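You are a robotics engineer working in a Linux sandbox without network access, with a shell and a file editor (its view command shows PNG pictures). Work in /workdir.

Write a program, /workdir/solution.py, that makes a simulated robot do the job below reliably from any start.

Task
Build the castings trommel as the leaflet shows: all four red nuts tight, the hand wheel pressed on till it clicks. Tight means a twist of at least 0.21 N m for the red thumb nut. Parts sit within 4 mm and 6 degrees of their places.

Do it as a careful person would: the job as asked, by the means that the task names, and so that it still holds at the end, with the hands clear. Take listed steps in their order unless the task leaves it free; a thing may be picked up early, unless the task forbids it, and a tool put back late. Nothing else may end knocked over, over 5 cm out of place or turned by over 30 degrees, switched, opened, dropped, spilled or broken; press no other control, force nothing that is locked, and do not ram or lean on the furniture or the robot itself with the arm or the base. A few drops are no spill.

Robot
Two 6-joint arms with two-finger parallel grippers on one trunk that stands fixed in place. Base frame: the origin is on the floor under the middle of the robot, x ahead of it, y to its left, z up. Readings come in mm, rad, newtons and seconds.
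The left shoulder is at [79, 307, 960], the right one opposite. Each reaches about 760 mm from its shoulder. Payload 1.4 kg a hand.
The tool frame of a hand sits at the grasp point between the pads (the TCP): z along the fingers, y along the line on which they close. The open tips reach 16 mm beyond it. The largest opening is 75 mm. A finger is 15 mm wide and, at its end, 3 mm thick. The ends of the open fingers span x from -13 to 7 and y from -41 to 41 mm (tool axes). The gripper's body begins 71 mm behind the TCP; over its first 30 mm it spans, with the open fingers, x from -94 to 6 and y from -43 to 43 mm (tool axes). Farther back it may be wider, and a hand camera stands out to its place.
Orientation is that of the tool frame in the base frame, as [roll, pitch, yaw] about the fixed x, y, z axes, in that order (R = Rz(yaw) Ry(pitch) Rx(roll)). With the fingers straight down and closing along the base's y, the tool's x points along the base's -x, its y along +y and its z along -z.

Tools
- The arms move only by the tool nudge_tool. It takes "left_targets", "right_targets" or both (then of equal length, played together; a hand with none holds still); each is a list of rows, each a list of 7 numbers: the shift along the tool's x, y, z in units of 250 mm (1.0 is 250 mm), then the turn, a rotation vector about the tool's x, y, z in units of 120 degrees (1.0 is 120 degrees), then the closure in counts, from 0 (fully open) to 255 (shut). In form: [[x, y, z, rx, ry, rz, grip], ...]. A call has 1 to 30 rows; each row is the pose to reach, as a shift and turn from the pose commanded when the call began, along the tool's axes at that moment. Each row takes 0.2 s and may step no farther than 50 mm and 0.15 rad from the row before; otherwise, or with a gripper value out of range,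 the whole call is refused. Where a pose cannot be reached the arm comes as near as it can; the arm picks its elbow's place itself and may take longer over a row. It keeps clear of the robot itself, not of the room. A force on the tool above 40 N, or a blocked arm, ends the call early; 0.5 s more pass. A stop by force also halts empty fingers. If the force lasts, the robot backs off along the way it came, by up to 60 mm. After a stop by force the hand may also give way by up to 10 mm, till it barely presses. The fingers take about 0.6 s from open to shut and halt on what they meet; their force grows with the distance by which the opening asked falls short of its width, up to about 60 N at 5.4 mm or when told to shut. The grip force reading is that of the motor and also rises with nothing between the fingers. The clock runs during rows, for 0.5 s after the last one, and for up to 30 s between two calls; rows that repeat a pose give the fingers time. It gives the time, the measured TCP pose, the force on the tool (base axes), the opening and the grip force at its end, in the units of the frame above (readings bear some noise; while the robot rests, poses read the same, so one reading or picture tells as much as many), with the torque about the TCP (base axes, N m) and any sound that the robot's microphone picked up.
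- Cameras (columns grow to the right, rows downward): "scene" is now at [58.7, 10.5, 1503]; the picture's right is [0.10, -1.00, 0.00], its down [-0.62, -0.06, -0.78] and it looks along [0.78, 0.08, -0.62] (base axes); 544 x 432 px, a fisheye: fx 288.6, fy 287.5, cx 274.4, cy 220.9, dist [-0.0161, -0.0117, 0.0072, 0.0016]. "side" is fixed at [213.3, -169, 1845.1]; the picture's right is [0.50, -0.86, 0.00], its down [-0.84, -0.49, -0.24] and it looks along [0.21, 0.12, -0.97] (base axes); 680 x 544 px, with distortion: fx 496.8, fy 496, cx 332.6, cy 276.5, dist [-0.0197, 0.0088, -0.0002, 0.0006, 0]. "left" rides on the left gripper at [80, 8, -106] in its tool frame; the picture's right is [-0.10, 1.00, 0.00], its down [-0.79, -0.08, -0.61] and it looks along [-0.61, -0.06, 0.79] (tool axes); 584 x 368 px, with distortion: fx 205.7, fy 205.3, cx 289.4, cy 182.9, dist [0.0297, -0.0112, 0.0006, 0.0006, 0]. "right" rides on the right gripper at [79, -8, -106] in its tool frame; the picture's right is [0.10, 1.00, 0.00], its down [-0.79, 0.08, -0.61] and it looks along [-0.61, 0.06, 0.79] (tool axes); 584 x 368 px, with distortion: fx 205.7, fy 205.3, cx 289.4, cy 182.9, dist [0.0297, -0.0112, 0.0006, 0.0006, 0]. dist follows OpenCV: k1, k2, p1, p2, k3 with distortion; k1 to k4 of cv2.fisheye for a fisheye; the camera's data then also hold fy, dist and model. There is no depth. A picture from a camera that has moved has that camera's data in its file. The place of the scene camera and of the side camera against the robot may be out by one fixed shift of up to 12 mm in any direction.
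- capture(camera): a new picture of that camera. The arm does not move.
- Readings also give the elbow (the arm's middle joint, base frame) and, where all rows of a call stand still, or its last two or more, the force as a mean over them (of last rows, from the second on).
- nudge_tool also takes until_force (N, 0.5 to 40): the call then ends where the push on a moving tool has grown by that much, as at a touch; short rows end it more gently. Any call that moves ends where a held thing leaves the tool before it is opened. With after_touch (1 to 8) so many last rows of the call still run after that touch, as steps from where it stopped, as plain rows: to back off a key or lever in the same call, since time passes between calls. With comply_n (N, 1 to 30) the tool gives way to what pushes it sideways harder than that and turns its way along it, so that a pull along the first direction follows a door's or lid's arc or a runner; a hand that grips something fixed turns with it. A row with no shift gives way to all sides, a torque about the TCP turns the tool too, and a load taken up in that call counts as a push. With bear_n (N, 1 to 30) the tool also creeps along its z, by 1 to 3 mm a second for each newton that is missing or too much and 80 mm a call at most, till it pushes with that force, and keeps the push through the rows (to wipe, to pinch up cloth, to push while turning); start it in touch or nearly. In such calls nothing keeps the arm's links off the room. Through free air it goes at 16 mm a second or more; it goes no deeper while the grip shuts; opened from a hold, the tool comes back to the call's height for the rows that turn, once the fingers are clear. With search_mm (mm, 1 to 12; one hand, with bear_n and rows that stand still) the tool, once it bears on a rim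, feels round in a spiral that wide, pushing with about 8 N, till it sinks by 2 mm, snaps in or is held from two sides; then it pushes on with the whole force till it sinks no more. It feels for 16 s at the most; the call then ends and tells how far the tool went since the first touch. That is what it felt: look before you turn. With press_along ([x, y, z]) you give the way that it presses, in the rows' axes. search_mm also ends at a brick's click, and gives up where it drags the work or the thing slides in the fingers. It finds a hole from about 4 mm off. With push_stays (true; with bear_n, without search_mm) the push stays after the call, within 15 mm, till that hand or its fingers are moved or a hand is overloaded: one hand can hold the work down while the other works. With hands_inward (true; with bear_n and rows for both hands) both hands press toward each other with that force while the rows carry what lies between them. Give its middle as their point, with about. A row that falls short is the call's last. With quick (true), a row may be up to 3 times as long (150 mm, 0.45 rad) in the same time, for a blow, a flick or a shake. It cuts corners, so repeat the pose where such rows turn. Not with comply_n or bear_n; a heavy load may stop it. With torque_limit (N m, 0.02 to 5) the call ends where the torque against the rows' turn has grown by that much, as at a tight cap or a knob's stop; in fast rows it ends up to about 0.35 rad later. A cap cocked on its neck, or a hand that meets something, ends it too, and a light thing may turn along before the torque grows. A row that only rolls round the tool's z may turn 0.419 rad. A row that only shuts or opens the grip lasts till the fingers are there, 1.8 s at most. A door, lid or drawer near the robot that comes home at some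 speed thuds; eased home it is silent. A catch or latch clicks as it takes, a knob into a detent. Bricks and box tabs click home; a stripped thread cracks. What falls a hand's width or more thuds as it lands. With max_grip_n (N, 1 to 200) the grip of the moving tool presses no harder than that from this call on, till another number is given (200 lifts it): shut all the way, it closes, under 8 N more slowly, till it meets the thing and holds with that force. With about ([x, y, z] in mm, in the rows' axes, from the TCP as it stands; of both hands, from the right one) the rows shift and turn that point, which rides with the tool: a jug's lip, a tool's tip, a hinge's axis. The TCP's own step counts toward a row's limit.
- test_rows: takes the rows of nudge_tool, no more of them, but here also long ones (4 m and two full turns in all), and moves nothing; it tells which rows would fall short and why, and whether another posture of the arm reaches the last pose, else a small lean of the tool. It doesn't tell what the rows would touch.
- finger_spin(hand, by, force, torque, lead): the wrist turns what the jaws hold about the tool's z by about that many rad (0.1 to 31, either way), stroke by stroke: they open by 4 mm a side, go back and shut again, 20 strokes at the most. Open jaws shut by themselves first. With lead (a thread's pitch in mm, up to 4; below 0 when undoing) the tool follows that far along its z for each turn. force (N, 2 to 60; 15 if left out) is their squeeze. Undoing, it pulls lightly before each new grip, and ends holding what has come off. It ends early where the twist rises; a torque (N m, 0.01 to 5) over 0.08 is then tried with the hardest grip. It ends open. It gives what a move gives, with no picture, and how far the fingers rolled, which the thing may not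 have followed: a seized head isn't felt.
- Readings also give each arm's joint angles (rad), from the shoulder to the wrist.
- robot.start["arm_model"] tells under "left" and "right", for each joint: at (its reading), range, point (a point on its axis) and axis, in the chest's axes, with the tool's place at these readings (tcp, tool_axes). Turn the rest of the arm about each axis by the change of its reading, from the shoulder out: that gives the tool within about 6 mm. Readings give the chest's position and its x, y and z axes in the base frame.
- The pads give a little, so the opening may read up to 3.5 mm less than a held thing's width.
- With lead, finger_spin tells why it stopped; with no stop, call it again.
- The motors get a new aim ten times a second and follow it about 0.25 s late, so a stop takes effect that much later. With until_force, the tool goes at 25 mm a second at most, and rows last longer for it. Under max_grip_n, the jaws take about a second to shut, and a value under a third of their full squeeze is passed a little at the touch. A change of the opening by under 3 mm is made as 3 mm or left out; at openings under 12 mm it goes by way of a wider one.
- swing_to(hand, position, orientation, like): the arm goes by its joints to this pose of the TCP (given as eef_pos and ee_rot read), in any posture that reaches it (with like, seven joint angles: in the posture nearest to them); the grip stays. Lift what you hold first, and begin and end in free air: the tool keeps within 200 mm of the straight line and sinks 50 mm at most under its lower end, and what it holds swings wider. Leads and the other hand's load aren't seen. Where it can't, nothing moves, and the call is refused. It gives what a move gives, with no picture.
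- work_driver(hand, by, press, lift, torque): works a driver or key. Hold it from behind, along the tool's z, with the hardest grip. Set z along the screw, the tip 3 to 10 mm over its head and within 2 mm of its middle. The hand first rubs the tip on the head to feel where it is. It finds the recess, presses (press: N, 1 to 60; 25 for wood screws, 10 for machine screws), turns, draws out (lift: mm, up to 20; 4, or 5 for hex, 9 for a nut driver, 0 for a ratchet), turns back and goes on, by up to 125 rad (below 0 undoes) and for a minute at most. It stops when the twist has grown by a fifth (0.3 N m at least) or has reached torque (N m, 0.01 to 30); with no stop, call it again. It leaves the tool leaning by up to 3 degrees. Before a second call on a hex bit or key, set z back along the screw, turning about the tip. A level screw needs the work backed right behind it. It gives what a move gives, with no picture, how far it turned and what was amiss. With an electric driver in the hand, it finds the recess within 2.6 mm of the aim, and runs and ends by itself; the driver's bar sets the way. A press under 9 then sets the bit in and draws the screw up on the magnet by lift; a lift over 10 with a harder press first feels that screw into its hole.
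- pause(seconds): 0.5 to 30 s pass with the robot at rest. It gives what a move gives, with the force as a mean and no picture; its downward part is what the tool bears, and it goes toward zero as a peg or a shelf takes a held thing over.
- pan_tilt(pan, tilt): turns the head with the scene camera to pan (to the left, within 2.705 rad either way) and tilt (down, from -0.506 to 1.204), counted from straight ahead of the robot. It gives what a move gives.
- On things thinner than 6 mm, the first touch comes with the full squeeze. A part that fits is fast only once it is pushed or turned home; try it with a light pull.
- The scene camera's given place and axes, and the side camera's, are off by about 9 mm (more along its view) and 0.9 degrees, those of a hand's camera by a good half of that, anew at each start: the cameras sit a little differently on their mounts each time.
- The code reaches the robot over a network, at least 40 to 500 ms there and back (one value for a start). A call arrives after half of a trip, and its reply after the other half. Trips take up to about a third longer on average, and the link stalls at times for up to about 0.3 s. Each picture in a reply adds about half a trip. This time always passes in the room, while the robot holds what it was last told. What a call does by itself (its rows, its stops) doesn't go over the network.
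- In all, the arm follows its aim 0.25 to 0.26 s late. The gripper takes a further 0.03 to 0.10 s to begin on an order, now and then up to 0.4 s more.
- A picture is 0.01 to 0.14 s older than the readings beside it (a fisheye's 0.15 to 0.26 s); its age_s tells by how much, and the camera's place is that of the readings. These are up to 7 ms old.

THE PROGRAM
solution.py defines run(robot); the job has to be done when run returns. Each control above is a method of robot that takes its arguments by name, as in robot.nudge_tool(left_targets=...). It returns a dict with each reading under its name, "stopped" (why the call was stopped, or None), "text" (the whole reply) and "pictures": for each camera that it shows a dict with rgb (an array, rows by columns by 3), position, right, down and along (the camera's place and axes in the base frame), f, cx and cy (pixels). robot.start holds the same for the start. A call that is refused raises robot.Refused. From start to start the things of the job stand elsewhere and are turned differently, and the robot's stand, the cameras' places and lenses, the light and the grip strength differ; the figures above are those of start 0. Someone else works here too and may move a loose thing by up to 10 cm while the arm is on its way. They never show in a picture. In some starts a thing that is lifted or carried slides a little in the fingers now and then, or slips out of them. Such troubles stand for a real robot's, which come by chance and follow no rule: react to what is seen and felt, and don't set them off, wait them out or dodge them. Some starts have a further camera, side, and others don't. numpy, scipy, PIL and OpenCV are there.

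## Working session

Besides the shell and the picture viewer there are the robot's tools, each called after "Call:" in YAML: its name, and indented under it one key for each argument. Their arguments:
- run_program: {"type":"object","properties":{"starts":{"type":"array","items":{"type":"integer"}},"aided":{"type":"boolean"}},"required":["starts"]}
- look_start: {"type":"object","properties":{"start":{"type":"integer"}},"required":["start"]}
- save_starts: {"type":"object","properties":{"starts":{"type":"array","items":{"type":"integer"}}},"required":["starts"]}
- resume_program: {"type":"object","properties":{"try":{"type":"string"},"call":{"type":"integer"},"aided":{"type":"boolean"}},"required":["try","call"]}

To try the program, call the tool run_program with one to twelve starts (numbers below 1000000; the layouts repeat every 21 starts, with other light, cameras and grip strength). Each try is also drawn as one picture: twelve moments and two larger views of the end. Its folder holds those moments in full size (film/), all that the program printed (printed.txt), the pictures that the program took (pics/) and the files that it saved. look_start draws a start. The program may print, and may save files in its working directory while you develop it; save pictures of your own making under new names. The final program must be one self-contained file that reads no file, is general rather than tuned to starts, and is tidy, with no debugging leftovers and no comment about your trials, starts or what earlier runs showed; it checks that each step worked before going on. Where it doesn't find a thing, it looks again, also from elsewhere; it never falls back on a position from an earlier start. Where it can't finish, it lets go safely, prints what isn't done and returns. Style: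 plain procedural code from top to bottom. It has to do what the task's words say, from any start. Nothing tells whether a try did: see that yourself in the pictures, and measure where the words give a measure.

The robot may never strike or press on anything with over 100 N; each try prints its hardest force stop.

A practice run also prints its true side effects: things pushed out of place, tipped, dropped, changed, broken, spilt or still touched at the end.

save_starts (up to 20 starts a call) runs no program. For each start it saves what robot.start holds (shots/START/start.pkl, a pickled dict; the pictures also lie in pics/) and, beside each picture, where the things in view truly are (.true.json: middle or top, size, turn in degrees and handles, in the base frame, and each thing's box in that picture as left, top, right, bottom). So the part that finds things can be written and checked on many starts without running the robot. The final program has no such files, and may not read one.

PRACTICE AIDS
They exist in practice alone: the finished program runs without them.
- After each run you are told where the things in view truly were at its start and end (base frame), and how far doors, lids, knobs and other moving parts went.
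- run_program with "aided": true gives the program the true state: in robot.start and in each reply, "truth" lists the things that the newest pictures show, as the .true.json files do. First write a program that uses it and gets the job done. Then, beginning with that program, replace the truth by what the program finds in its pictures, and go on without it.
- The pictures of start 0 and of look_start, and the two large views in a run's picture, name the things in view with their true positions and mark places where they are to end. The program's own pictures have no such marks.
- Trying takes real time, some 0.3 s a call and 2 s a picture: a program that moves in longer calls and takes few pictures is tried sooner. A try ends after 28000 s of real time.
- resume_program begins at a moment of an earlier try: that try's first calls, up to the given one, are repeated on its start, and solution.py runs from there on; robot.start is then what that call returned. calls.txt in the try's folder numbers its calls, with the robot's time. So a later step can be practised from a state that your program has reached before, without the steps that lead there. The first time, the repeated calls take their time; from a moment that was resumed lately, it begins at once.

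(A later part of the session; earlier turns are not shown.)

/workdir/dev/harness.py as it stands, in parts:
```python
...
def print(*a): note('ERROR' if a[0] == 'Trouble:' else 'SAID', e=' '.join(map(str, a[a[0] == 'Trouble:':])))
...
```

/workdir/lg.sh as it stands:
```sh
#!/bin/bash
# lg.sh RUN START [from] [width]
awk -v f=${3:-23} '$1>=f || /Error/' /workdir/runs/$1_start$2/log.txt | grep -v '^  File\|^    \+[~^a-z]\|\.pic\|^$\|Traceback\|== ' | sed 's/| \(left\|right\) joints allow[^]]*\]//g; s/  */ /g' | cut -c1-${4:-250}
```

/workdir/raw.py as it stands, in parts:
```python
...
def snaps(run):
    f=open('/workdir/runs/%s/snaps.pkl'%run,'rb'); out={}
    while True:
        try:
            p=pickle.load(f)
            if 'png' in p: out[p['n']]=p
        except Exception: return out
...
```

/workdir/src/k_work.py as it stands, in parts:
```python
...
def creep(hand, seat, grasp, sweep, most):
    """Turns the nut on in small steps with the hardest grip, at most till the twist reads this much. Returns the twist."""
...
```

```bash
cd /workdir && cat dev/harness.py | head -70; for s in 180 201; do echo == $s; n=$(grep -n 'misfit drum' runs/013_start$s/log.txt | tail -1 | cut -d: -f1); tail -n +$n runs/013_start$s/log.txt | grep -v '^    \+[~^a-z]\|^$' | sed 's/| \(left\|right\) joints allow[^]]*\]//g; s/  */ /g' | cut -c1-210; done
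```

```text
# ======== dev harness
import pickle, os, time, sys, traceback, glob
DEV = dict(n=0, f=open('log.txt', 'w', buffering=1), snaps=open('snaps.pkl', 'wb'), t=0, t0=time.time(), pending=None, truth=[], fits=[])
np.set_printoptions(precision=1, suppress=True, linewidth=200)
cv2.setNumThreads(1)
START = int(os.getcwd().split('start')[-1].split('_')[0])
def note(tag, **k):
    DEV['f'].write('%4d %5.0f %s %s\n' % (DEV['n'], DEV['t'], tag, ' '.join('%s=%s' % (a, '%.2f' % b if isinstance(b, float) else b) for a, b in k.items())))
def _flush():
    p = DEV['pending']
    if p:
        p.update(cam=p['cam']['T'], things=[(t['kind'], t['T'], bool(t['hand'])) for t in known()], hands=[(h['T'], h['width'], h['q'], h['errors']) for h in WORLD['hands']], fits=DEV['fits'])
        pickle.dump(p, DEV['snaps']); DEV['snaps'].flush()
        note('  .pic', c=p['name'], f=' '.join('%s:%.2f(%.1f)' % f for f in DEV['fits']))
    DEV.update(pending=None, fits=[])
_call = call
def call(name, **k):
    _flush()
    r = _call(name, **k); DEV['n'] += 1; DEV['t'] = r.get('t', DEV['t'])
    if r.get('stopped') or 'out of reach' in r['text'] or any(w in r['text'] for w in ('heard', 'sound', 'click', 'thud', 'crack')) or name == 'finger_spin' or 'search_mm' in k:
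        note('!! ' + name, stopped=r.get('stopped'), text=' | '.join(l for l in r['text'].split('\n') if not any(l.startswith(a) for a in ('left_', 'right_', 'chest', 't:', 'head'))))
    if name == 'capture':
        pic = r['pictures'][k['camera']]
        cam = WORLD.get('head', dict(T=None)) if k['camera'] == 'scene' else WORLD['hands'][k['camera'] == 'right']['camera']
        DEV['pending'] = dict(n=DEV['n'], name=k['camera'], cam=cam, truth=r.get('truth'), pic={a: b for a, b in pic.items() if a != 'rgb'}, png=cv2.imencode('.png', pic['rgb'], [16, 1])[1])
    else:
        pickle.dump(dict(n=DEV['n'], call=name, k=k, r={a: b for a, b in r.items() if a not in ('pictures', 'truth')}, q=[h['q'] for h in WORLD['hands']], aim=[h.get('aim') for h in WORLD['hands']]), DEV['snaps'])
    return r
_measure = measure
def measure(view, group, *a, **k):
    f = _measure(view, group, *a, **k)
    DEV['fits'].append((group[0].get('kind', 'fing')[:5] + '+' * (len(group) > 1), f['score'], norm(f['d'][:3])))
    return f
def checkpoint(tag):
    _flush(); keep = {k: v for k, v in WORLD.items() if k not in ('robot', 'views')}
    pickle.dump(keep, open('cp_%d.pkl' % DEV['n'], 'wb')); note('== ' + tag, real='%.0f' % (time.time() - DEV['t0']), cpu='%.0f' % time.process_time())
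def print(*a): note('ERROR' if a[0] == 'Trouble:' else 'SAID', e=' '.join(map(str, a[a[0] == 'Trouble:':])))
_persist = persist
def persist(action, *a, **k):
    r = _persist(action, *a, **k); checkpoint('%s %s' % (a[1]['kind'] if a else action.__name__, r)); return r
_take_stock = take_stock
def take_stock():
    _take_stock()
    note('found', r=' '.join('%s%s' % (t['kind'][:3], '%.0f' % (100 * max(r[0] for r in t['results'])) if t.get('results') else '') + '?' * (not t['found']) for t in WORLD['things']), marks=np.array([np.r_[t['T'][:2, 3], yaw_of(t['T']) / DEG] for t in things_of('table', *LANDMARKS)]).ravel())
def begin(robot, resume=None):
    WORLD['robot'] = robot
    if robot.start.get('t', 1) > 0:
        WORLD.update(pickle.load(open(resume, 'rb')), views=[]); DEV['n'] = int(resume.split('cp_')[-1][:-4])
        for t in WORLD['things']: t['shape'] = SHAPES[t['kind']]
        return True
    wake_up(robot); persist(take_stock)
def step(i):
    action, kind, place, entry = STEPS[i]
    goal = dict(base=the('drum' if kind == 'wheel' else 'bed'), place=place, entry=entry)
    return action, min((t for t in things_of(kind) if not t['on']), key=lambda t: (not t['found'], norm(offset_of(t, goal)))), goal
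def do(*ii, tries=3):
    for i in ii:
        s = step(i)
        if not persist(do_step, *s, tries=tries): raise RuntimeError('gave up')
    return s
full_run = run
def run(robot):
    try: experiment(robot)
    except Exception: note('CRASH', e=traceback.format_exc())
    _flush(); DEV['snaps'].close()
== 180
 179 368 misfit drum found=True shift=[-1.7 -1.3 1.1] turn=0.18
 179 368 .pic c=left f=bed:0.53(0.2) drum:0.56(1.8)
 179 368 == drum True real=687 cpu=44
 180 368 tall kind=hopper hidden=True score=0.30
 180 368 plan wheel hand=right cost=0.45 k=2 spot=False
 180 368 .pic c=scene f=
 183 376 .pic c=right f=right:0.63(2.1) bed:0.87(1.8) wheel:0.42(1.4)
 185 381 at grasp miss=[ 1.1 -0.3 1.2]
 186 382 shut width=52.10 due=54.40
 189 390 watch s=[35.4 31.6 32.7 28.3 9.1] moved=[0.7 0.7 1.2 0.5 0.3 0.3] slid=False
 189 390 .pic c=right f=bed:0.50(2.2) wheel:0.37(4.1)
 192 398 .pic c=left f=bed:0.59(1.3) drum:0.57(1.0) wheel:0.49(2.2)
 194 402 .pic c=left f=bed:0.56(1.3) drum:0.67(0.4)
 196 406 at grasp miss=[-0.9 -0.1 -0.5]
 200 411 watch s=[33.5 26.2 28.4 29.7 27. 9.1] moved=[ 0.5 -0.4 0.5 -0.3 -0. 0.3] slid=False
 200 411 hover off=[-0.3 0.4 6.8] attempt=0
 200 411 .pic c=right f=bed:0.49(1.0)
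 201 414 peck off=[-1.5 -1.1 -6.3]
 202 415 down off=[-0.4 -0.2 0.8]
 203 416 press F=4 off=[-1.6 -0.6 -0. ] tilt=0.44 helper=[-1.5 -1.7 -0.4] w=9.60
 204 418 press F=7 off=[-1.3 -0.5 -1.8] tilt=0.42 helper=[-0.8 -2.2 -0.9] w=9.60
 205 419 press F=10 off=[-1.7 -0.9 -2.5] tilt=0.69 helper=[-0.9 -3. -0.9] w=9.60
 206 420 press F=13 off=[-2.2 -1.4 -3.4] tilt=0.79 helper=[-0.9 -4.1 -0.9] w=9.60
 207 422 press F=16 off=[-2.4 -1.5 -4.7] tilt=0.88 helper=[-0.1 -4.9 -1.6] w=9.60
 208 423 press F=19 off=[-2.7 -2.3 -5.2] tilt=1.20 helper=[-0.5 -6.1 -1.4] w=9.60
 209 425 !! nudge_tool stopped=None text=left joints allow a turn about the tool's z of: [2.618, -1.571] | heard: snap
 209 425 press F=22 off=[-2.6 -2.8 -6.3] tilt=1.08 helper=[-0.3 -7.3 -1.3] w=9.60
 210 426 press F=25 off=[-3.8 -2.6 -7. ] tilt=1.59 helper=[-0.4 -8.3 -1.6] w=9.60
 211 427 press F=28 off=[-3.9 -3.2 -7.8] tilt=1.66 helper=[ 0.5 -9.6 -1.5] w=9.60
 212 429 press F=31 off=[-4.1 -2.9 -8.7] tilt=1.94 helper=[ 0.5 -10.6 -1.9] w=9.60
 214 432 eased off=[-1.5 -0.8 -1.6] helper=[1.5 0.6 1.2]
 215 434 ERROR e=the wheel did not click
 215 434 == wheel False real=865 cpu=48
 215 434 CRASH e=Traceback (most recent call last):
 File "solution.py", line 2114, in run
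 File "solution.py", line 2136, in experiment
 File "solution.py", line 2110, in do
RuntimeError: gave up
== 201
 157 359 misfit drum found=True shift=[-1.1 -1.7 0.6] turn=0.07
 157 359 .pic c=left f=bed:0.63(0.3) drum:0.56(1.6)
 157 359 == drum True real=605 cpu=40
 158 359 tall kind=hopper hidden=True score=0.21
 158 359 plan wheel hand=right cost=1.19 k=2 spot=False
 158 359 .pic c=scene f=
 161 368 .pic c=right f=right:0.54(3.9) bed:0.64(1.1) wheel:0.42(2.5)
 163 374 at grasp miss=[ 0.9 -0.4 -0.1]
 164 376 shut width=52.50 due=54.40
 167 384 watch s=[39.7 30.2 31.8 32.2 8.8] moved=[0.5 0.3 0.7 0. 0.1 0. ] slid=False
 167 384 .pic c=right f=bed:0.50(3.2) wheel:0.40(1.2)
 170 392 .pic c=left f=bed:0.57(1.9) drum:0.64(0.6) wheel:0.48(1.9)
 172 396 .pic c=left f=bed:0.61(1.4) drum:0.65(1.2)
 174 402 at grasp miss=[ 0.5 0.5 -0.8]
 178 407 watch s=[37.2 33.1 33. 32.9] moved=[-0.3 0.3 0.2 0.5 -0. 0.1] slid=False
 178 407 hover off=[-0.3 0. 5.5] attempt=0
 178 407 .pic c=right f=bed:0.49(0.2)
 179 411 peck off=[-0.6 -1.3 -5.8]
 180 412 down off=[-0.3 -1. 0.2]
 181 414 press F=4 off=[-0.5 -0.7 -0.9] tilt=0.42 helper=[-0.2 -1.6 -0.7] w=9.60
 182 415 press F=7 off=[-0.9 -1.7 -2.1] tilt=0.51 helper=[-0.6 -1.6 -0.7] w=9.60
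 183 417 press F=10 off=[-0.9 -1.8 -2.6] tilt=0.72 helper=[ 0.2 -3.5 -1. ] w=9.60
 184 419 press F=13 off=[-2.2 -2. -3.4] tilt=0.91 helper=[-0.2 -3.9 -1. ] w=9.60
 185 420 press F=16 off=[-2.1 -2.6 -4.2] tilt=1.02 helper=[ 0.4 -5.3 -1.5] w=9.60
 186 422 press F=19 off=[-1.9 -2.8 -5.3] tilt=1.13 helper=[ 0.2 -5.8 -1.4] w=9.60
 187 424 press F=22 off=[-2.9 -3.2 -5.5] tilt=1.33 helper=[ 0.1 -7.3 -1.5] w=9.60
 188 425 !! nudge_tool stopped=None text=left joints allow a turn about the tool's z of: [2.443, -1.571] | heard: snap
 188 425 press F=25 off=[-2.8 -2.6 -6.9] tilt=1.29 helper=[ 0.7 -8.6 -2.2] w=9.60
 189 427 press F=28 off=[-3.4 -3.1 -7.5] tilt=1.40 helper=[ 0.3 -10. -1.5] w=9.60
 190 429 press F=31 off=[-4.1 -2.5 -8.2] tilt=1.34 helper=[ 0.8 -10.7 -1.7] w=9.60
 192 433 eased off=[-0.3 0.5 -0.3] helper=[ 0.3 -0.6 0.9]
 193 435 ERROR e=the wheel did not click
 193 435 == wheel False real=808 cpu=44
 193 435 CRASH e=Traceback (most recent call last):
 File "solution.py", line 2114, in run
 File "solution.py", line 2136, in experiment
 File "solution.py", line 2110, in do
RuntimeError: gave up
```

```bash
cd /workdir && cat src/j_act.py
```

```text
# ---------------------------------------------------------------- taking and setting

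ROUND = ('nut', 'roller', 'post', 'drum', 'wheel')
PADS = 9 * Z


def in_fingers(thing, hand, slide, turn):
    """The covariance of a held thing that may slide and turn between the pads."""
    A = recentre(apply(hand['T'], PADS), centre_of(thing))
    return A @ turned(spread(slide, min(0.4 * slide, 0.5), slide, min(turn, 1.0), turn, min(turn, 1.0)), hand['T']) @ A.T


def take_hold(thing, hand, G):
    """The fingers have shut on the thing, which squares it to their pads."""
    free = np.array([1, 0, 1, 0, 1, 0])
    A = recentre(apply(hand['T'], PADS), centre_of(thing)) @ np.kron(np.eye(2), hand['T'][:3, :3])
    T = hand['T'] @ twist(free * twist_of(inv(hand['T']) @ thing['T'] @ G, PADS), PADS) @ inv(G)
    suppose(thing, T, in_fingers(thing, hand, 1.0, 1.2), thing, hand, A * free @ inv(A))
    hand.update(holds=thing, grip=hand['width'])


def reach_for(hand, thing, grasp, opening):
    """Puts the open fingers round the thing, with the tool at this pose in the thing's frame."""
    tool = thing['T'] @ grasp
    travel(hand, joints_for(hand, shifted(tool, way_back(tool))), opening)
    if not sight(hand, thing):
        raise RuntimeError('the ' + thing['kind'] + ' is not where it was')
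    level_out(thing)
    tool = thing['T'] @ grasp
    approach(hand, shifted(tool, way_back(tool, 20)), way_back(tool, 20))
    approach(hand, tool, way_back(tool, 20), free=False)
    note('at grasp', miss=inv(tool)[:3, :3] @ (hand['T'] - tool)[:3, 3])


def pick_up(thing, plan):
    hand = plan['hand']
    park(other_hand(hand))
    reach_for(hand, thing, plan['tool'], plan['opening'])
    set_fingers(hand, SHUT, max_grip_n=200)
    note('shut', width=hand['width'], due=plan['width'])
    if abs(hand['width'] + 1 - plan['width']) > 4:
        open_up(hand)
        thing['found'] = False
        raise RuntimeError('the fingers missed the ' + thing['kind'])
    take_hold(thing, hand, plan['G'])
    skin = apply(thing['T'], skin_of(thing))
    lift = next((h for h in (40, 70, 100) if gaps(skin + h * Z, 0.0, things_of(*LANDMARKS)).min() > 4), 140)
    glide(hand, shifted(hand['T'], lift * Z), 8)


def open_up(hand):
    """Eases the arm, opens the fingers as far as there is room and draws them back."""
    thing, hand['holds'] = hand['holds'], None
    openings = np.minimum(hand['width'] + np.array([15, 12, 9, 7]), 75)
    room = clearance(hand, np.array([hand['q']] * 4), openings, obstacles(), alone=True)
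    rows = rows_to(hand['aim'], [plain_pose(hand, hand['q'])] * 5)
    opening = openings[np.minimum(room, min(room.max() - 0.3, 3)).argmax()]
    if thing:
        suppose(thing, thing['T'], spread(1, 1, 1.5, 1.5, 1.5, 1.5), thing)
    play([(hand, rows, np.r_[np.full(len(rows) - 3, hand['opening']), np.full(3, opening)])])
    clear = shifted(hand['T'], way_back(hand['T']))
    if not glide(hand, clear):
        glide(hand, clear)


def watch(thing, view):
    """Tells from the view of the hand that holds it whether the thing has slid in the fingers, or swung down."""
    hand, scene = thing['hand'], [other for other in scene_of(view['camera']) if other is not thing]
    pivot, options = hand['T'] @ at(*PADS), []
    for swing, slide, turn in [(0, 0.2, 0.3)] + [(a, 3.5, 8) for a in np.arange(-4, 5) * 16 * DEG]:
        trial = dict(thing, T=pivot @ ry(swing) @ inv(pivot) @ thing['T'])
        if abs(swing) < 20 * DEG or centre_of(trial)[2] < centre_of(thing)[2] - 4:
            fit = match(view, [trial], scene + [trial], centre_of(trial), doubt(thing, view['camera']) + in_fingers(trial, hand, slide, turn), 2, 200)
            T = twist(fit['d'], fit['centre']) @ trial['T']
            options.append((fit['score'] - 0.07 * (slide > 1) - 0.15 * min(norm(logr(T @ inv(thing['T']))), 0.5), T))
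    best = max(options, key=lambda option: option[0])
    note('watch', s=np.array([o[0] for o in options]) * 100, moved=twist_of(inv(hand['T']) @ best[1] @ inv(thing['T']) @ hand['T'], PADS) / [1, 1, 1, DEG, DEG, DEG], slid=best is not options[0])
    slid = best is not options[0] and best[0] > 0.24
    if slid:
        suppose(thing, best[1], in_fingers(thing, hand, 1.5, 2.5), hand, hand)
    return slid


def tool_at(thing, goal, height):
    """The pose of the tool that holds the thing this high over its place."""
    return goal['base']['T'] @ at(z=height) @ goal['place'] @ inv(thing['local'])


def offset_of(thing, goal):
    return (inv(goal['base']['T']) @ thing['T'] - goal['place'])[:3, 3]


def like_places(thing, goal):
    return goal['place'] @ (spins(24) if thing['kind'] == 'nut' else ALIKE[thing['kind']])


def axis_of(goal):
    return goal['base']['T'][:3, 2]


def misfit(thing, goal):
    """How far the thing is from its place: the shift of its middle and its turn."""
    places = goal['base']['T'] @ like_places(thing, goal)
    nearest = places[(places[:, :3, :3] * thing['T'][:3, :3]).sum((1, 2)).argmax()]
    turn = angle(nearest[:3, 2], thing['T'][:3, 2]) if thing['kind'] in ROUND else norm(logr(thing['T'] @ inv(nearest)))
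    return centre_of(thing) - apply(nearest, thing['shape']['centre']), turn


def bring_over(thing, goal):
    """Carries the held thing to a little over its place. Returns the goal, turned as the grasp suits it."""
    hand, height = thing['hand'], goal['entry'] + 22
    for _ in range(3):
        places, grasp = like_places(thing, goal), dict(G=inv(thing['local']), width=hand['width'])
        costs = sum(np.minimum(place_costs(hand, thing, goal['base']['T'] @ at(z=slack) @ places, axis_of(goal) * (height - slack), [grasp]), 100)
                    for slack in (0, 3))
        if costs.min() >= 200:
            break
        goal = dict(goal, place=places[costs.argmin()])
        travel(hand, joints_for(hand, tool_at(thing, goal, height)))
        view = look(hand['camera'], goal['base'])
        watch(thing, view)
        measure(view, [thing], 0.3)
        if misfit(thing, goal)[1] < 10 * DEG:
            return goal
    raise RuntimeError('the ' + thing['kind'] + ' has swung too far in the fingers')


def rub(hand, tool, axis, length, width, force, turn=0.0, count=27):
    """Presses against the axis and rubs to and fro about this tool pose, in strokes along the way that the arm gives most."""
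    J = np.cross(axis, jacobian(hand, hand['q'])[:3].T)
    across, k = np.linalg.eigh(J.T / STIFFNESS @ J)[1][:, -1] * RANDOM.choice([1, -1]), np.arange(count) + 1
    shifts = np.outer(length * np.sin(k * PI / 3), np.cross(axis, across)) + np.outer(np.linspace(-width, width, count), across)
    poses = [twist(np.r_[shift, axis * turn * np.sin(n * PI / 4.5)], tool[:3, 3]) @ tool for n, shift in zip(k, shifts)]
    follow(hand, leading(hand, poses + [tool, shifted(tool, -0.5 * axis)], -force * axis))


def look_on(thing, goal, unlike):
    """Measures the held thing against its place with the camera of the other hand."""
    hand, base = thing['hand'], goal['base']
    helper = other_hand(hand)
    if helper['opening'] != SHUT and onlooker(helper, apply(base['T'], goal['place'][:3, 3] + (goal['entry'] + 3) * Z), axis_of(goal), unlike):
        view = look(helper['camera'], base)
        if base['on']:
            measure(view, [base], 0.3, NUDGED / 4)
        measure(view, [thing], 0.3, in_fingers(thing, hand, 1.0, 1.5))


def enter(thing, goal):
    """Sets the held thing onto its stud or into its socket: by sight, then by trying round about and rubbing on the rim."""
    hand, axis, entry = thing['hand'], axis_of(goal), goal['entry']
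    hidden, inside = thing['kind'] in ('post', 'hopper'), max(entry - 4, 2.5)
    for attempt in range(11):
        approach(hand, tool_at(thing, goal, entry + 6), 12 * axis)
        view = look(hand['camera'], goal['base'])
        if watch(thing, view):
            measure(view, [thing], 0.3)
        if attempt + hidden in (1, 2, 7):
            look_on(thing, goal, (hand if attempt + hidden == 1 else other_hand(hand))['camera'])
        note('hover', off=offset_of(thing, goal) - entry * Z, attempt=attempt)
        aside = (attempt > 1) * (1 + 0.2 * attempt) * (goal['base']['T'] @ rz(2.4 * attempt))[:3, 0]
        approach(hand, shifted(tool_at(thing, goal, entry - 1.5), aside), 11 * axis, 5, force=-2.5 * axis)
        note('peck', off=offset_of(thing, goal) - entry * Z)
        height = offset_of(thing, goal)[2]
        if height > inside:
            size = 1.5 if attempt or hidden else 1.0
            rub(hand, tool_at(thing, goal, height), axis, 4.5 * size, 2 * size, 2.5)
            note('rub', off=offset_of(thing, goal) - entry * Z)
        offset = offset_of(thing, goal)
        if offset[2] < inside and norm(offset[:2]) < 8:
            return
    raise RuntimeError('the ' + thing['kind'] + ' does not go in')


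def seat(thing, goal):
    """Lowers the held thing the rest of the way, and shakes it down where it sticks."""
    hand, axis = thing['hand'], axis_of(goal)
    glide(hand, tool_at(thing, goal, 0), 7, -2 * axis)
    note('down', off=offset_of(thing, goal))
    for force in (3, 4, 7):
        height = offset_of(thing, goal)[2]
        if height > 0.3 + 0.4 * force:
            rub(hand, tool_at(thing, goal, min(height / 2, 3)), axis, 2 + force, force / 2, force, 3 * DEG, 18)
            note('shaken', off=offset_of(thing, goal))


def set_down(thing, spot):
    """Sets the held thing down on a free spot."""
    hand, table = thing['hand'], the('table')
    goal = bring_over(thing, dict(base=table, place=inv(table['T']) @ spot, entry=9))
    approach(hand, tool_at(thing, goal, -1), 25 * Z, 6, force=-2 * Z)
    open_up(hand)
    sight(hand, thing)


def put_away(thing):
    """Sets the held thing down on the handiest free spot."""
    hand, spots = thing['hand'], free_spots(thing, 6000)
    costs = place_costs(hand, thing, at(z=1) @ spots, 31 * Z, [dict(G=inv(thing['local']), width=hand['width'] + 8)])[:, 0]
    costs += norm(spots[:, :3, 3] - thing['T'][:3, 3]) / 250 + np.linspace(0, 1, len(spots)) ** 2 + 2 * (spots[:, 2, 2] < 0.9)
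    if costs.min(initial=np.inf) == np.inf:
        raise RuntimeError('there is no free spot for the ' + thing['kind'])
    set_down(thing, spots[costs.argmin()])


def fetch(thing, goal):
    """Takes the thing in a grasp with which it can go to its place, by way of a free spot if need be."""
    for _ in range(4):
        if not thing['found']:
            find_again(thing)
        plan = plan_transfer(thing, goal['base']['T'] @ at(z=1) @ like_places(thing, goal), axis_of(goal) * (goal['entry'] + 22))
        pick_up(thing, plan)
        if plan['spot'] is None:
            return
        set_down(thing, plan['spot'])
    raise RuntimeError('the ' + thing['kind'] + ' could not be brought within reach')


def in_place(thing, goal):
    shift, turn = misfit(thing, goal)
    note('misfit ' + thing['kind'], found=thing['found'], shift=shift @ the('bed')['T'][:3, :3], turn=turn / DEG)
    return thing['found'] and norm(shift) < 4.2 and shift[2] < 2.4 and turn < 3 * DEG + 1.2 / thing['shape']['radius']


def mount(thing, goal):
    """Takes the thing to its place and checks that it sits there."""
    fetch(thing, goal)
    hand, goal = thing['hand'], bring_over(thing, goal)
    enter(thing, goal)
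    park(other_hand(hand))
    seat(thing, goal)
    open_up(hand)
    sight(hand, thing)
    if not (in_place(thing, goal) or any(inspect(thing) and in_place(thing, goal) for _ in range(2))):
        raise RuntimeError('the ' + thing['kind'] + ' does not sit in its place')
    suppose(thing, thing['T'], np.zeros((6, 6)), thing, goal['base'])
```

```bash
cd /workdir
cat > tmp/fr.py <<'E'
import pickle,sys,numpy as np
np.set_printoptions(precision=0,suppress=True,linewidth=200)
f=open(f'/workdir/runs/{sys.argv[1]}/snaps.pkl','rb'); a,b=int(sys.argv[2]),int(sys.argv[3])
while 1:
    try: p=pickle.load(f)
    except EOFError: break
    if 'call' in p and a<=p['n']<=b: r=p['r']; print(p['n'],p['call'][:5],*[np.array(r[k]) for k in ('left_force','right_force','left_eef_pos','right_eef_pos')])
E
python3 tmp/fr.py 013_start180 207 212; python3 tmp/fr.py 013_start201 186 190; echo; ./lg.sh 013 19 0 200
```

```text
207 nudge [-4. 12.  8.] [ -2. -13.  -2.] [438. 143. 921.] [430. -48. 865.]
208 nudge [ 2. 15. 10.] [  4. -16.   0.] [438. 142. 922.] [430. -47. 866.]
209 nudge [-1. 17.  9.] [ -2. -18.   2.] [438. 141. 921.] [429. -46. 865.]
210 nudge [-1. 21. 10.] [  2. -20.  -1.] [438. 140. 921.] [430. -45. 867.]
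211 nudge [-1. 22.  9.] [  3. -22.  -0.] [439. 138. 921.] [429. -45. 867.]
212 nudge [ 0. 24. 13.] [ -2. -25.  -1.] [439. 138. 921.] [429. -44. 867.]
186 nudge [-3. 16.  7.] [  3. -18.   2.] [441. 144. 919.] [429. -45. 868.]
187 nudge [ 5. 14. 15.] [  1. -15.  -5.] [441. 142. 919.] [429. -45. 868.]
188 nudge [-6. 23. 10.] [ -1. -20.   0.] [442. 141. 919.] [429. -44. 868.]
189 nudge [ 5. 21. 13.] [  5. -21.  -1.] [441. 139. 920.] [429. -43. 869.]
190 nudge [-1. 24. 13.] [  2. -24.  -3.] [442. 138. 919.] [430. -42. 870.]

 23 46 found r=tab lea21 bed13 lef11 rig16 dru34 ora36 bla33 whe32 bru26 rol rol rol rol nut40 nut43 nut41 nut35 pos pos whi29 hop29 sta23 sta23 marks=[ 192. -1.2 0. 373.5 136.9 -3.5 389.3 405.4 -90.2
 24 60 drag option cost=1.39 gap=39.72 tilts=[30. 40.]
 26 68 ERROR e=the bed is not where it was
 27 74 drag option cost=1.45 gap=39.61 tilts=[30. 40.]
 29 82 ERROR e=the bed is not where it was
 30 82 tall kind=drum hidden=False score=0.64
 30 82 tall kind=hopper hidden=False score=0.45
 30 82 plan stand hand=left cost=0.70 k=2 spot=False
 35 97 at grasp miss=[0.9 0.3 0.4]
 36 98 shut width=29.20 due=30
 39 107 watch s=[49.8 1.5 42.5 42.8 42.8 9.5 2.9] moved=[-0.5 0.1 -0.1 0.4 0.2 0.1] slid=False
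 41 110 watch s=[49.3 0.7 42.3 42.4 42.1 0.7 1.9] moved=[-0. 0. 0. 0. -0. 0.] slid=False
 41 110 hover off=[-3.1 -1.8 3.5] attempt=0
 42 114 peck off=[-3.1 1. 0.1]
 43 121 rub off=[-3.8 1.8 0.1]
 45 123 watch s=[47.7 2. 41.7 41. 41. 4.7 1.7] moved=[-0. 0. -0.1 -0. -0. 0. ] slid=False
 45 123 hover off=[-4. 3.3 6.1] attempt=1
 46 127 peck off=[-3.6 1.1 -0.8]
 47 134 rub off=[-3.8 3.3 -0.5]
 49 136 watch s=[47.7 2.8 41.4 40.8 40.9 5.5 -1.7] moved=[-0. 0. -0. 0. -0. -0.] slid=False
 49 136 hover off=[-3.4 1.9 5.8] attempt=2
 50 140 peck off=[-3.6 -0.8 -0.9]
 51 146 rub off=[-2.2 -0.6 -1.2]
 53 149 watch s=[46.9 -0.2 40.4 40.4 5.5 2.2 2.7] moved=[-0. 0. -0. 0. -0.1 0.1] slid=False
 53 149 hover off=[-2.8 0.5 4.6] attempt=3
 54 153 peck off=[-2.5 0.1 -0.7]
 55 159 rub off=[-1.7 -1.8 -1.1]
 57 161 watch s=[46.9 -0.5 41. 40.5 11.3 4.8 3. ] moved=[ 0. 0. -0. -0. -0. 0.1] slid=False
 57 161 hover off=[-2.6 -0. 7.9] attempt=4
 58 165 peck off=[-1.4 -1.7 -1.1]
 59 172 rub off=[-3.5 4.1 -0.7]
 61 174 watch s=[48.1 0.3 42. 41.6 5.6 3.3 2.6] moved=[-0. 0.1 -0. -0.1 -0.1 0.1] slid=False
 61 174 hover off=[-3.1 2.3 6.2] attempt=5
 62 178 peck off=[-2.5 -0.4 -0.9]
 63 184 rub off=[-2. -0.6 -1.1]
 65 187 watch s=[49.5 2.3 42.3 42.7 42.3 1.9 1. ] moved=[-0. 0. -0.1 0. -0.1 0.1] slid=False
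 65 187 hover off=[-1.4 -0.4 7.4] attempt=6
 66 190 peck off=[-2.7 0.2 -0.8]
 67 197 rub off=[-4.3 4.7 -0.6]
 69 199 watch s=[47.1 1.5 40.3 40.1 8.1 4.3 -0.4] moved=[ 0. 0. 0. -0.1 -0. 0.1] slid=False
 69 199 hover off=[-3.4 3. 6.8] attempt=7
 70 203 peck off=[-2.6 -0.7 -1. ]
 71 210 rub off=[-3.4 3.6 -0.9]
 73 212 watch s=[48.1 2.1 41.4 41.2 41.6 4.9 1.1] moved=[ 0. 0.1 -0.1 -0. -0. 0.1] slid=False
 73 212 hover off=[-3.1 0.8 5.4] attempt=8
 74 216 peck off=[-2.6 0.6 -1. ]
 75 222 rub off=[-2.8 3.8 -0.6]
 77 224 watch s=[47.8 3. 40.7 40.8 40.8 1.4 0.6] moved=[-0. 0. -0. -0. -0.1 0.2] slid=False
 77 224 hover off=[-1.8 2. 8. ] attempt=9
 78 228 peck off=[-2.3 -1.8 -1.1]
 79 235 rub off=[-3.3 0.7 -0.8]
 81 237 watch s=[48.6 1.8 42.3 42.6 42.1 0.9 -0.4] moved=[-0. 0.1 0.1 -0. -0.1 0.1] slid=False
 81 237 hover off=[-2.8 -0.2 4.9] attempt=10
 82 241 peck off=[-2.8 -2. -0.7]
 83 247 rub off=[-2.2 0.1 -0.5]
 83 247 ERROR e=the stand does not go in
 86 254 watch s=[51.7 4.1 4.2 45.1 44.9 45.4 8.9 8.7] moved=[ 0.2 -0. -0.1 -0.1 0.1 0. ] slid=False
 92 268 tall kind=drum hidden=False score=0.60
 92 268 tall kind=hopper hidden=False score=0.46
 92 268 plan stand hand=left cost=1.30 k=4 spot=False
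 96 278 at grasp miss=[-0.3 -0.4 0.7]
 97 279 shut width=29.20 due=30
 100 287 watch s=[55.6 2.8 -0.6 48.6 48.7 43.6 19.5 18.3] moved=[-1. -0.1 0. -0. 0.2 0.3] slid=False
 102 290 watch s=[57.2 0.6 50.1 50.3 50.2 15.5 -0.5] moved=[-0. -0.1 0.1 0.1 0. 0.1] slid=False
 102 290 hover off=[ 1.1 2.8 11.7] attempt=0
 103 294 peck off=[1.1 0.6 9.3]
 104 300 rub off=[ 0.4 0.9 10.5]
 106 303 watch s=[56.3 -1.7 1.9 49.7 49.3 33.7 17.5 11.7] moved=[-0.1 -0.1 0.1 0. 0. 0.1] slid=False
 106 303 hover off=[ 2.3 -1.1 11.7] attempt=1
 107 307 peck off=[ 1.5 -1.4 7. ]
 108 313 rub off=[ 2.7 -1.6 10.7]
 110 315 watch s=[56.4 2.1 3.9 49.8 49.1 49.1 18.1 5.8] moved=[-0.1 -0.1 0.1 0. 0. 0.1] slid=False
 110 315 hover off=[ 0.9 0.2 11.8] attempt=2
 111 319 peck off=[ 0.2 -0.2 7.3]
 112 326 rub off=[ 1.6 -0.2 9.5]
 114 328 watch s=[55.2 -0.3 48.8 48.1 47.9 17. 11.9] moved=[-0.1 -0.1 0.1 0. -0. 0.1] slid=False
 114 328 hover off=[ 1.6 -0.7 12. ] attempt=3
 115 332 !! nudge_tool stopped=stopped in row 11 (left hand): the force on the tool passed its limit at 41 N (the readings are from after the stop); the commanded pose is now the measured one text=lef
 116 333 peck off=[-0.1 -2. 12.3]
 117 339 rub off=[-0.7 -0.3 12.9]
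 119 342 watch s=[55.2 0.7 48.6 48.2 36.1 13.6 8.4] moved=[-0.1 -0. 0. 0. -0. 0.1] slid=False
 119 342 hover off=[ 3.9 -1.8 13.2] attempt=4
 120 346 peck off=[ 2.8 -3.7 7.3]
 121 352 rub off=[ 2.4 -4.2 11.2]
 123 354 watch s=[56.6 2.3 4.3 50.2 49.8 49.5 18.3 7.9] moved=[-0.1 -0. 0. -0. -0. 0.1] slid=False
 123 354 hover off=[ 0.6 -0.8 12.2] attempt=5
 124 358 peck off=[-0.1 -1.1 7.6]
 125 364 rub off=[ 0.7 -1.8 9.6]
 127 367 watch s=[55.7 -0.7 2.6 48.8 48.3 48.5 16. 7.5] moved=[-0.1 -0.1 0.1 -0. -0. 0.1] slid=False
 127 367 hover off=[ 1.1 -1.4 10.8] attempt=6
 128 370 !! nudge_tool stopped=stopped in row 8 (left hand): the force on the tool passed its limit at 43 N (the readings are from after the stop); the commanded pose is now the measured one text=left
 129 371 peck off=[-0.3 -2.7 13.4]
 130 378 rub off=[-0.7 -0. 14. ]
 132 380 watch s=[54.5 0.5 2.8 47.9 47.4 47.8 18.2 10.5] moved=[-0.1 -0.1 0.1 0. -0. 0.1] slid=False
 132 380 hover off=[ 3.8 -2.1 13.5] attempt=7
 133 384 peck off=[ 2.4 -3.1 8.6]
 134 390 rub off=[ 4.2 -3.8 11.1]
 136 393 watch s=[55.3 4.4 3.6 48.5 48.6 48.3 15.3 14.3] moved=[-0.1 -0. 0. 0.1 -0. 0.1] slid=False
 136 393 hover off=[ 4.5 -1.5 12.4] attempt=8
 137 396 peck off=[ 2.7 -3.1 7.3]
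 138 403 rub off=[ 1.2 -3. 8.4]
 140 405 watch s=[56.2 0.4 1.1 50. 49.3 48.6 18.7 6. ] moved=[-0.1 -0. 0. 0. 0. 0. ] slid=False
 140 405 hover off=[ 2.9 -3.2 11.6] attempt=9
 141 409 !! nudge_tool stopped=stopped in row 10 (left hand): the force on the tool passed its limit at 43 N (the readings are from after the stop); the commanded pose is now the measured one text=lef
 142 410 peck off=[ 2.4 -4.5 12. ]
 143 416 rub off=[ 3.5 -2. 13.2]
 145 418 watch s=[55.4 -0.1 0.7 48.3 48.6 48.7 14.9 9. ] moved=[-0.1 -0.1 0.1 0. -0. 0.1] slid=False
 145 418 hover off=[ 3.2 -1.3 13.3] attempt=10
 146 422 peck off=[ 1.7 -2. 8.4]
 147 429 rub off=[ 3.4 -3.4 10.9]
 147 429 ERROR e=the stand does not go in
 150 437 watch s=[54.4 12.1 47.2 47.6 47.1 24.2 21.2] moved=[-0.1 -0. 0. -0.1 -0. 0.1] slid=False
 156 448 tall kind=drum hidden=False score=0.61
 156 448 tall kind=hopper hidden=False score=0.46
 156 448 plan stand hand=left cost=0.64 k=4 spot=False
 160 458 at grasp miss=[-0.1 -0.5 0.1]
 161 459 shut width=29.00 due=30
 164 467 watch s=[53.5 0.9 46.3 46.3 32.2 15.7 5.4] moved=[-1.1 -0.1 1.2 0.2 0.2 0.7] slid=False
 166 470 watch s=[54. 0.5 47.1 47. 33.6 18.1 9.8] moved=[-0.1 -0. 0.2 0.1 0.1 0. ] slid=False
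 166 470 hover off=[0.9 2.4 9.6] attempt=0
 167 474 peck off=[ 3.4 -2.4 6.9]
 168 480 rub off=[ 2.2 -1.9 8.8]
 170 483 watch s=[55. -0.6 48.4 48.1 46.9 16.3 6.1] moved=[-0.1 -0.1 0.2 0. 0.1 0. ] slid=False
 170 483 hover off=[ 1.1 -0.2 9.2] attempt=1
 171 486 peck off=[ 1.5 -1.6 6.9]
 172 493 rub off=[ 1.5 -0.8 8. ]
 174 495 watch s=[53.6 -0.2 47.1 47. 47.2 19.7 11.6] moved=[-0.1 -0. 0.2 -0. 0. -0. ] slid=False
 174 495 hover off=[ 0.6 -0.8 9.3] attempt=2
 175 499 peck off=[ 0.6 -1.3 7.6]
 176 505 rub off=[ 0.3 -1.6 8.4]
 178 508 watch s=[54.3 1.2 48.6 48.3 34.7 15.2 12. ] moved=[-0.1 -0. 0.2 -0. 0. -0.1] slid=False
 178 508 hover off=[ 0.6 -1.3 9.9] attempt=3
 179 511 peck off=[ 0.2 -2.8 4.9]
 180 518 rub off=[ 1.4 -3.2 7.6]
 182 520 watch s=[55.2 3.7 48.3 48.2 33.2 17.5 7.3] moved=[-0.1 -0.1 0.3 0. 0.1 -0.1] slid=False
 182 520 hover off=[-0.9 -1.3 9. ] attempt=4
 183 524 peck off=[-0.7 -1.8 3.9]
 184 530 rub off=[-0.6 -2.3 5.8]
 186 532 watch s=[54.6 -1.7 47.9 48.4 35.3 15.4 11.3] moved=[-0.1 -0. 0.2 0. 0.1 -0.2] slid=False
 186 532 hover off=[ 1.9 -0.8 8.5] attempt=5
 187 536 peck off=[-0.6 -0.6 5.3]
 188 542 rub off=[-1.5 -1.8 5.2]
 190 545 watch s=[55.9 -0.5 49.3 49.9 36.2 15. 12.6] moved=[-0.1 -0. 0.2 -0. 0.1 -0.2] slid=False
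 190 545 hover off=[2.1 0.3 8.8] attempt=6
 191 549 peck off=[ 1.5 -0.3 4.5]
 192 555 rub off=[ 1.1 -0.3 5.1]
 194 557 watch s=[56.8 -0.3 49.8 49.8 35.8 18.5 7.9] moved=[-0.1 -0. 0.3 -0. 0.1 -0.2] slid=False
 194 557 hover off=[2.2 0.7 8.9] attempt=7
 195 561 !! nudge_tool stopped=stopped in row 10 (left hand): the force on the tool passed its limit at 44 N (the readings are from after the stop); the commanded pose is now the measured one text=lef
 196 562 peck off=[ 0.5 1. 11.2]
 197 568 rub off=[ 1.5 -0.1 10.3]
 199 571 watch s=[54.8 0.9 47.8 48. 47.5 18.9 10.3] moved=[-0.1 -0. 0.2 -0. 0.1 -0.3] slid=False
 199 571 hover off=[ 2.7 -2.2 10.7] attempt=8
 200 574 peck off=[ 3.4 -3.8 7.5]
 201 581 rub off=[ 3.2 -3.4 8.9]
 203 583 watch s=[54. 0.1 46.8 46.8 46.4 16.7 9.7] moved=[-0.1 -0. 0.2 -0.1 0. -0.2] slid=False
 203 583 hover off=[ 0.7 -1. 9.2] attempt=9
 204 587 peck off=[ 0.7 -2.1 4.4]
 205 593 rub off=[ 0.8 -2.5 7.5]
 207 595 watch s=[54. -0.2 47.4 47.2 33.6 18.9 10.8] moved=[-0.1 -0.1 0.3 -0. 0.1 -0.2] slid=False
 207 595 hover off=[ 0.5 -1.5 9.4] attempt=10
 208 599 peck off=[-0.5 -1.6 5.1]
 209 606 rub off=[-0.2 -2.7 7. ]
 209 606 ERROR e=the stand does not go in
RuntimeError: gave up
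```

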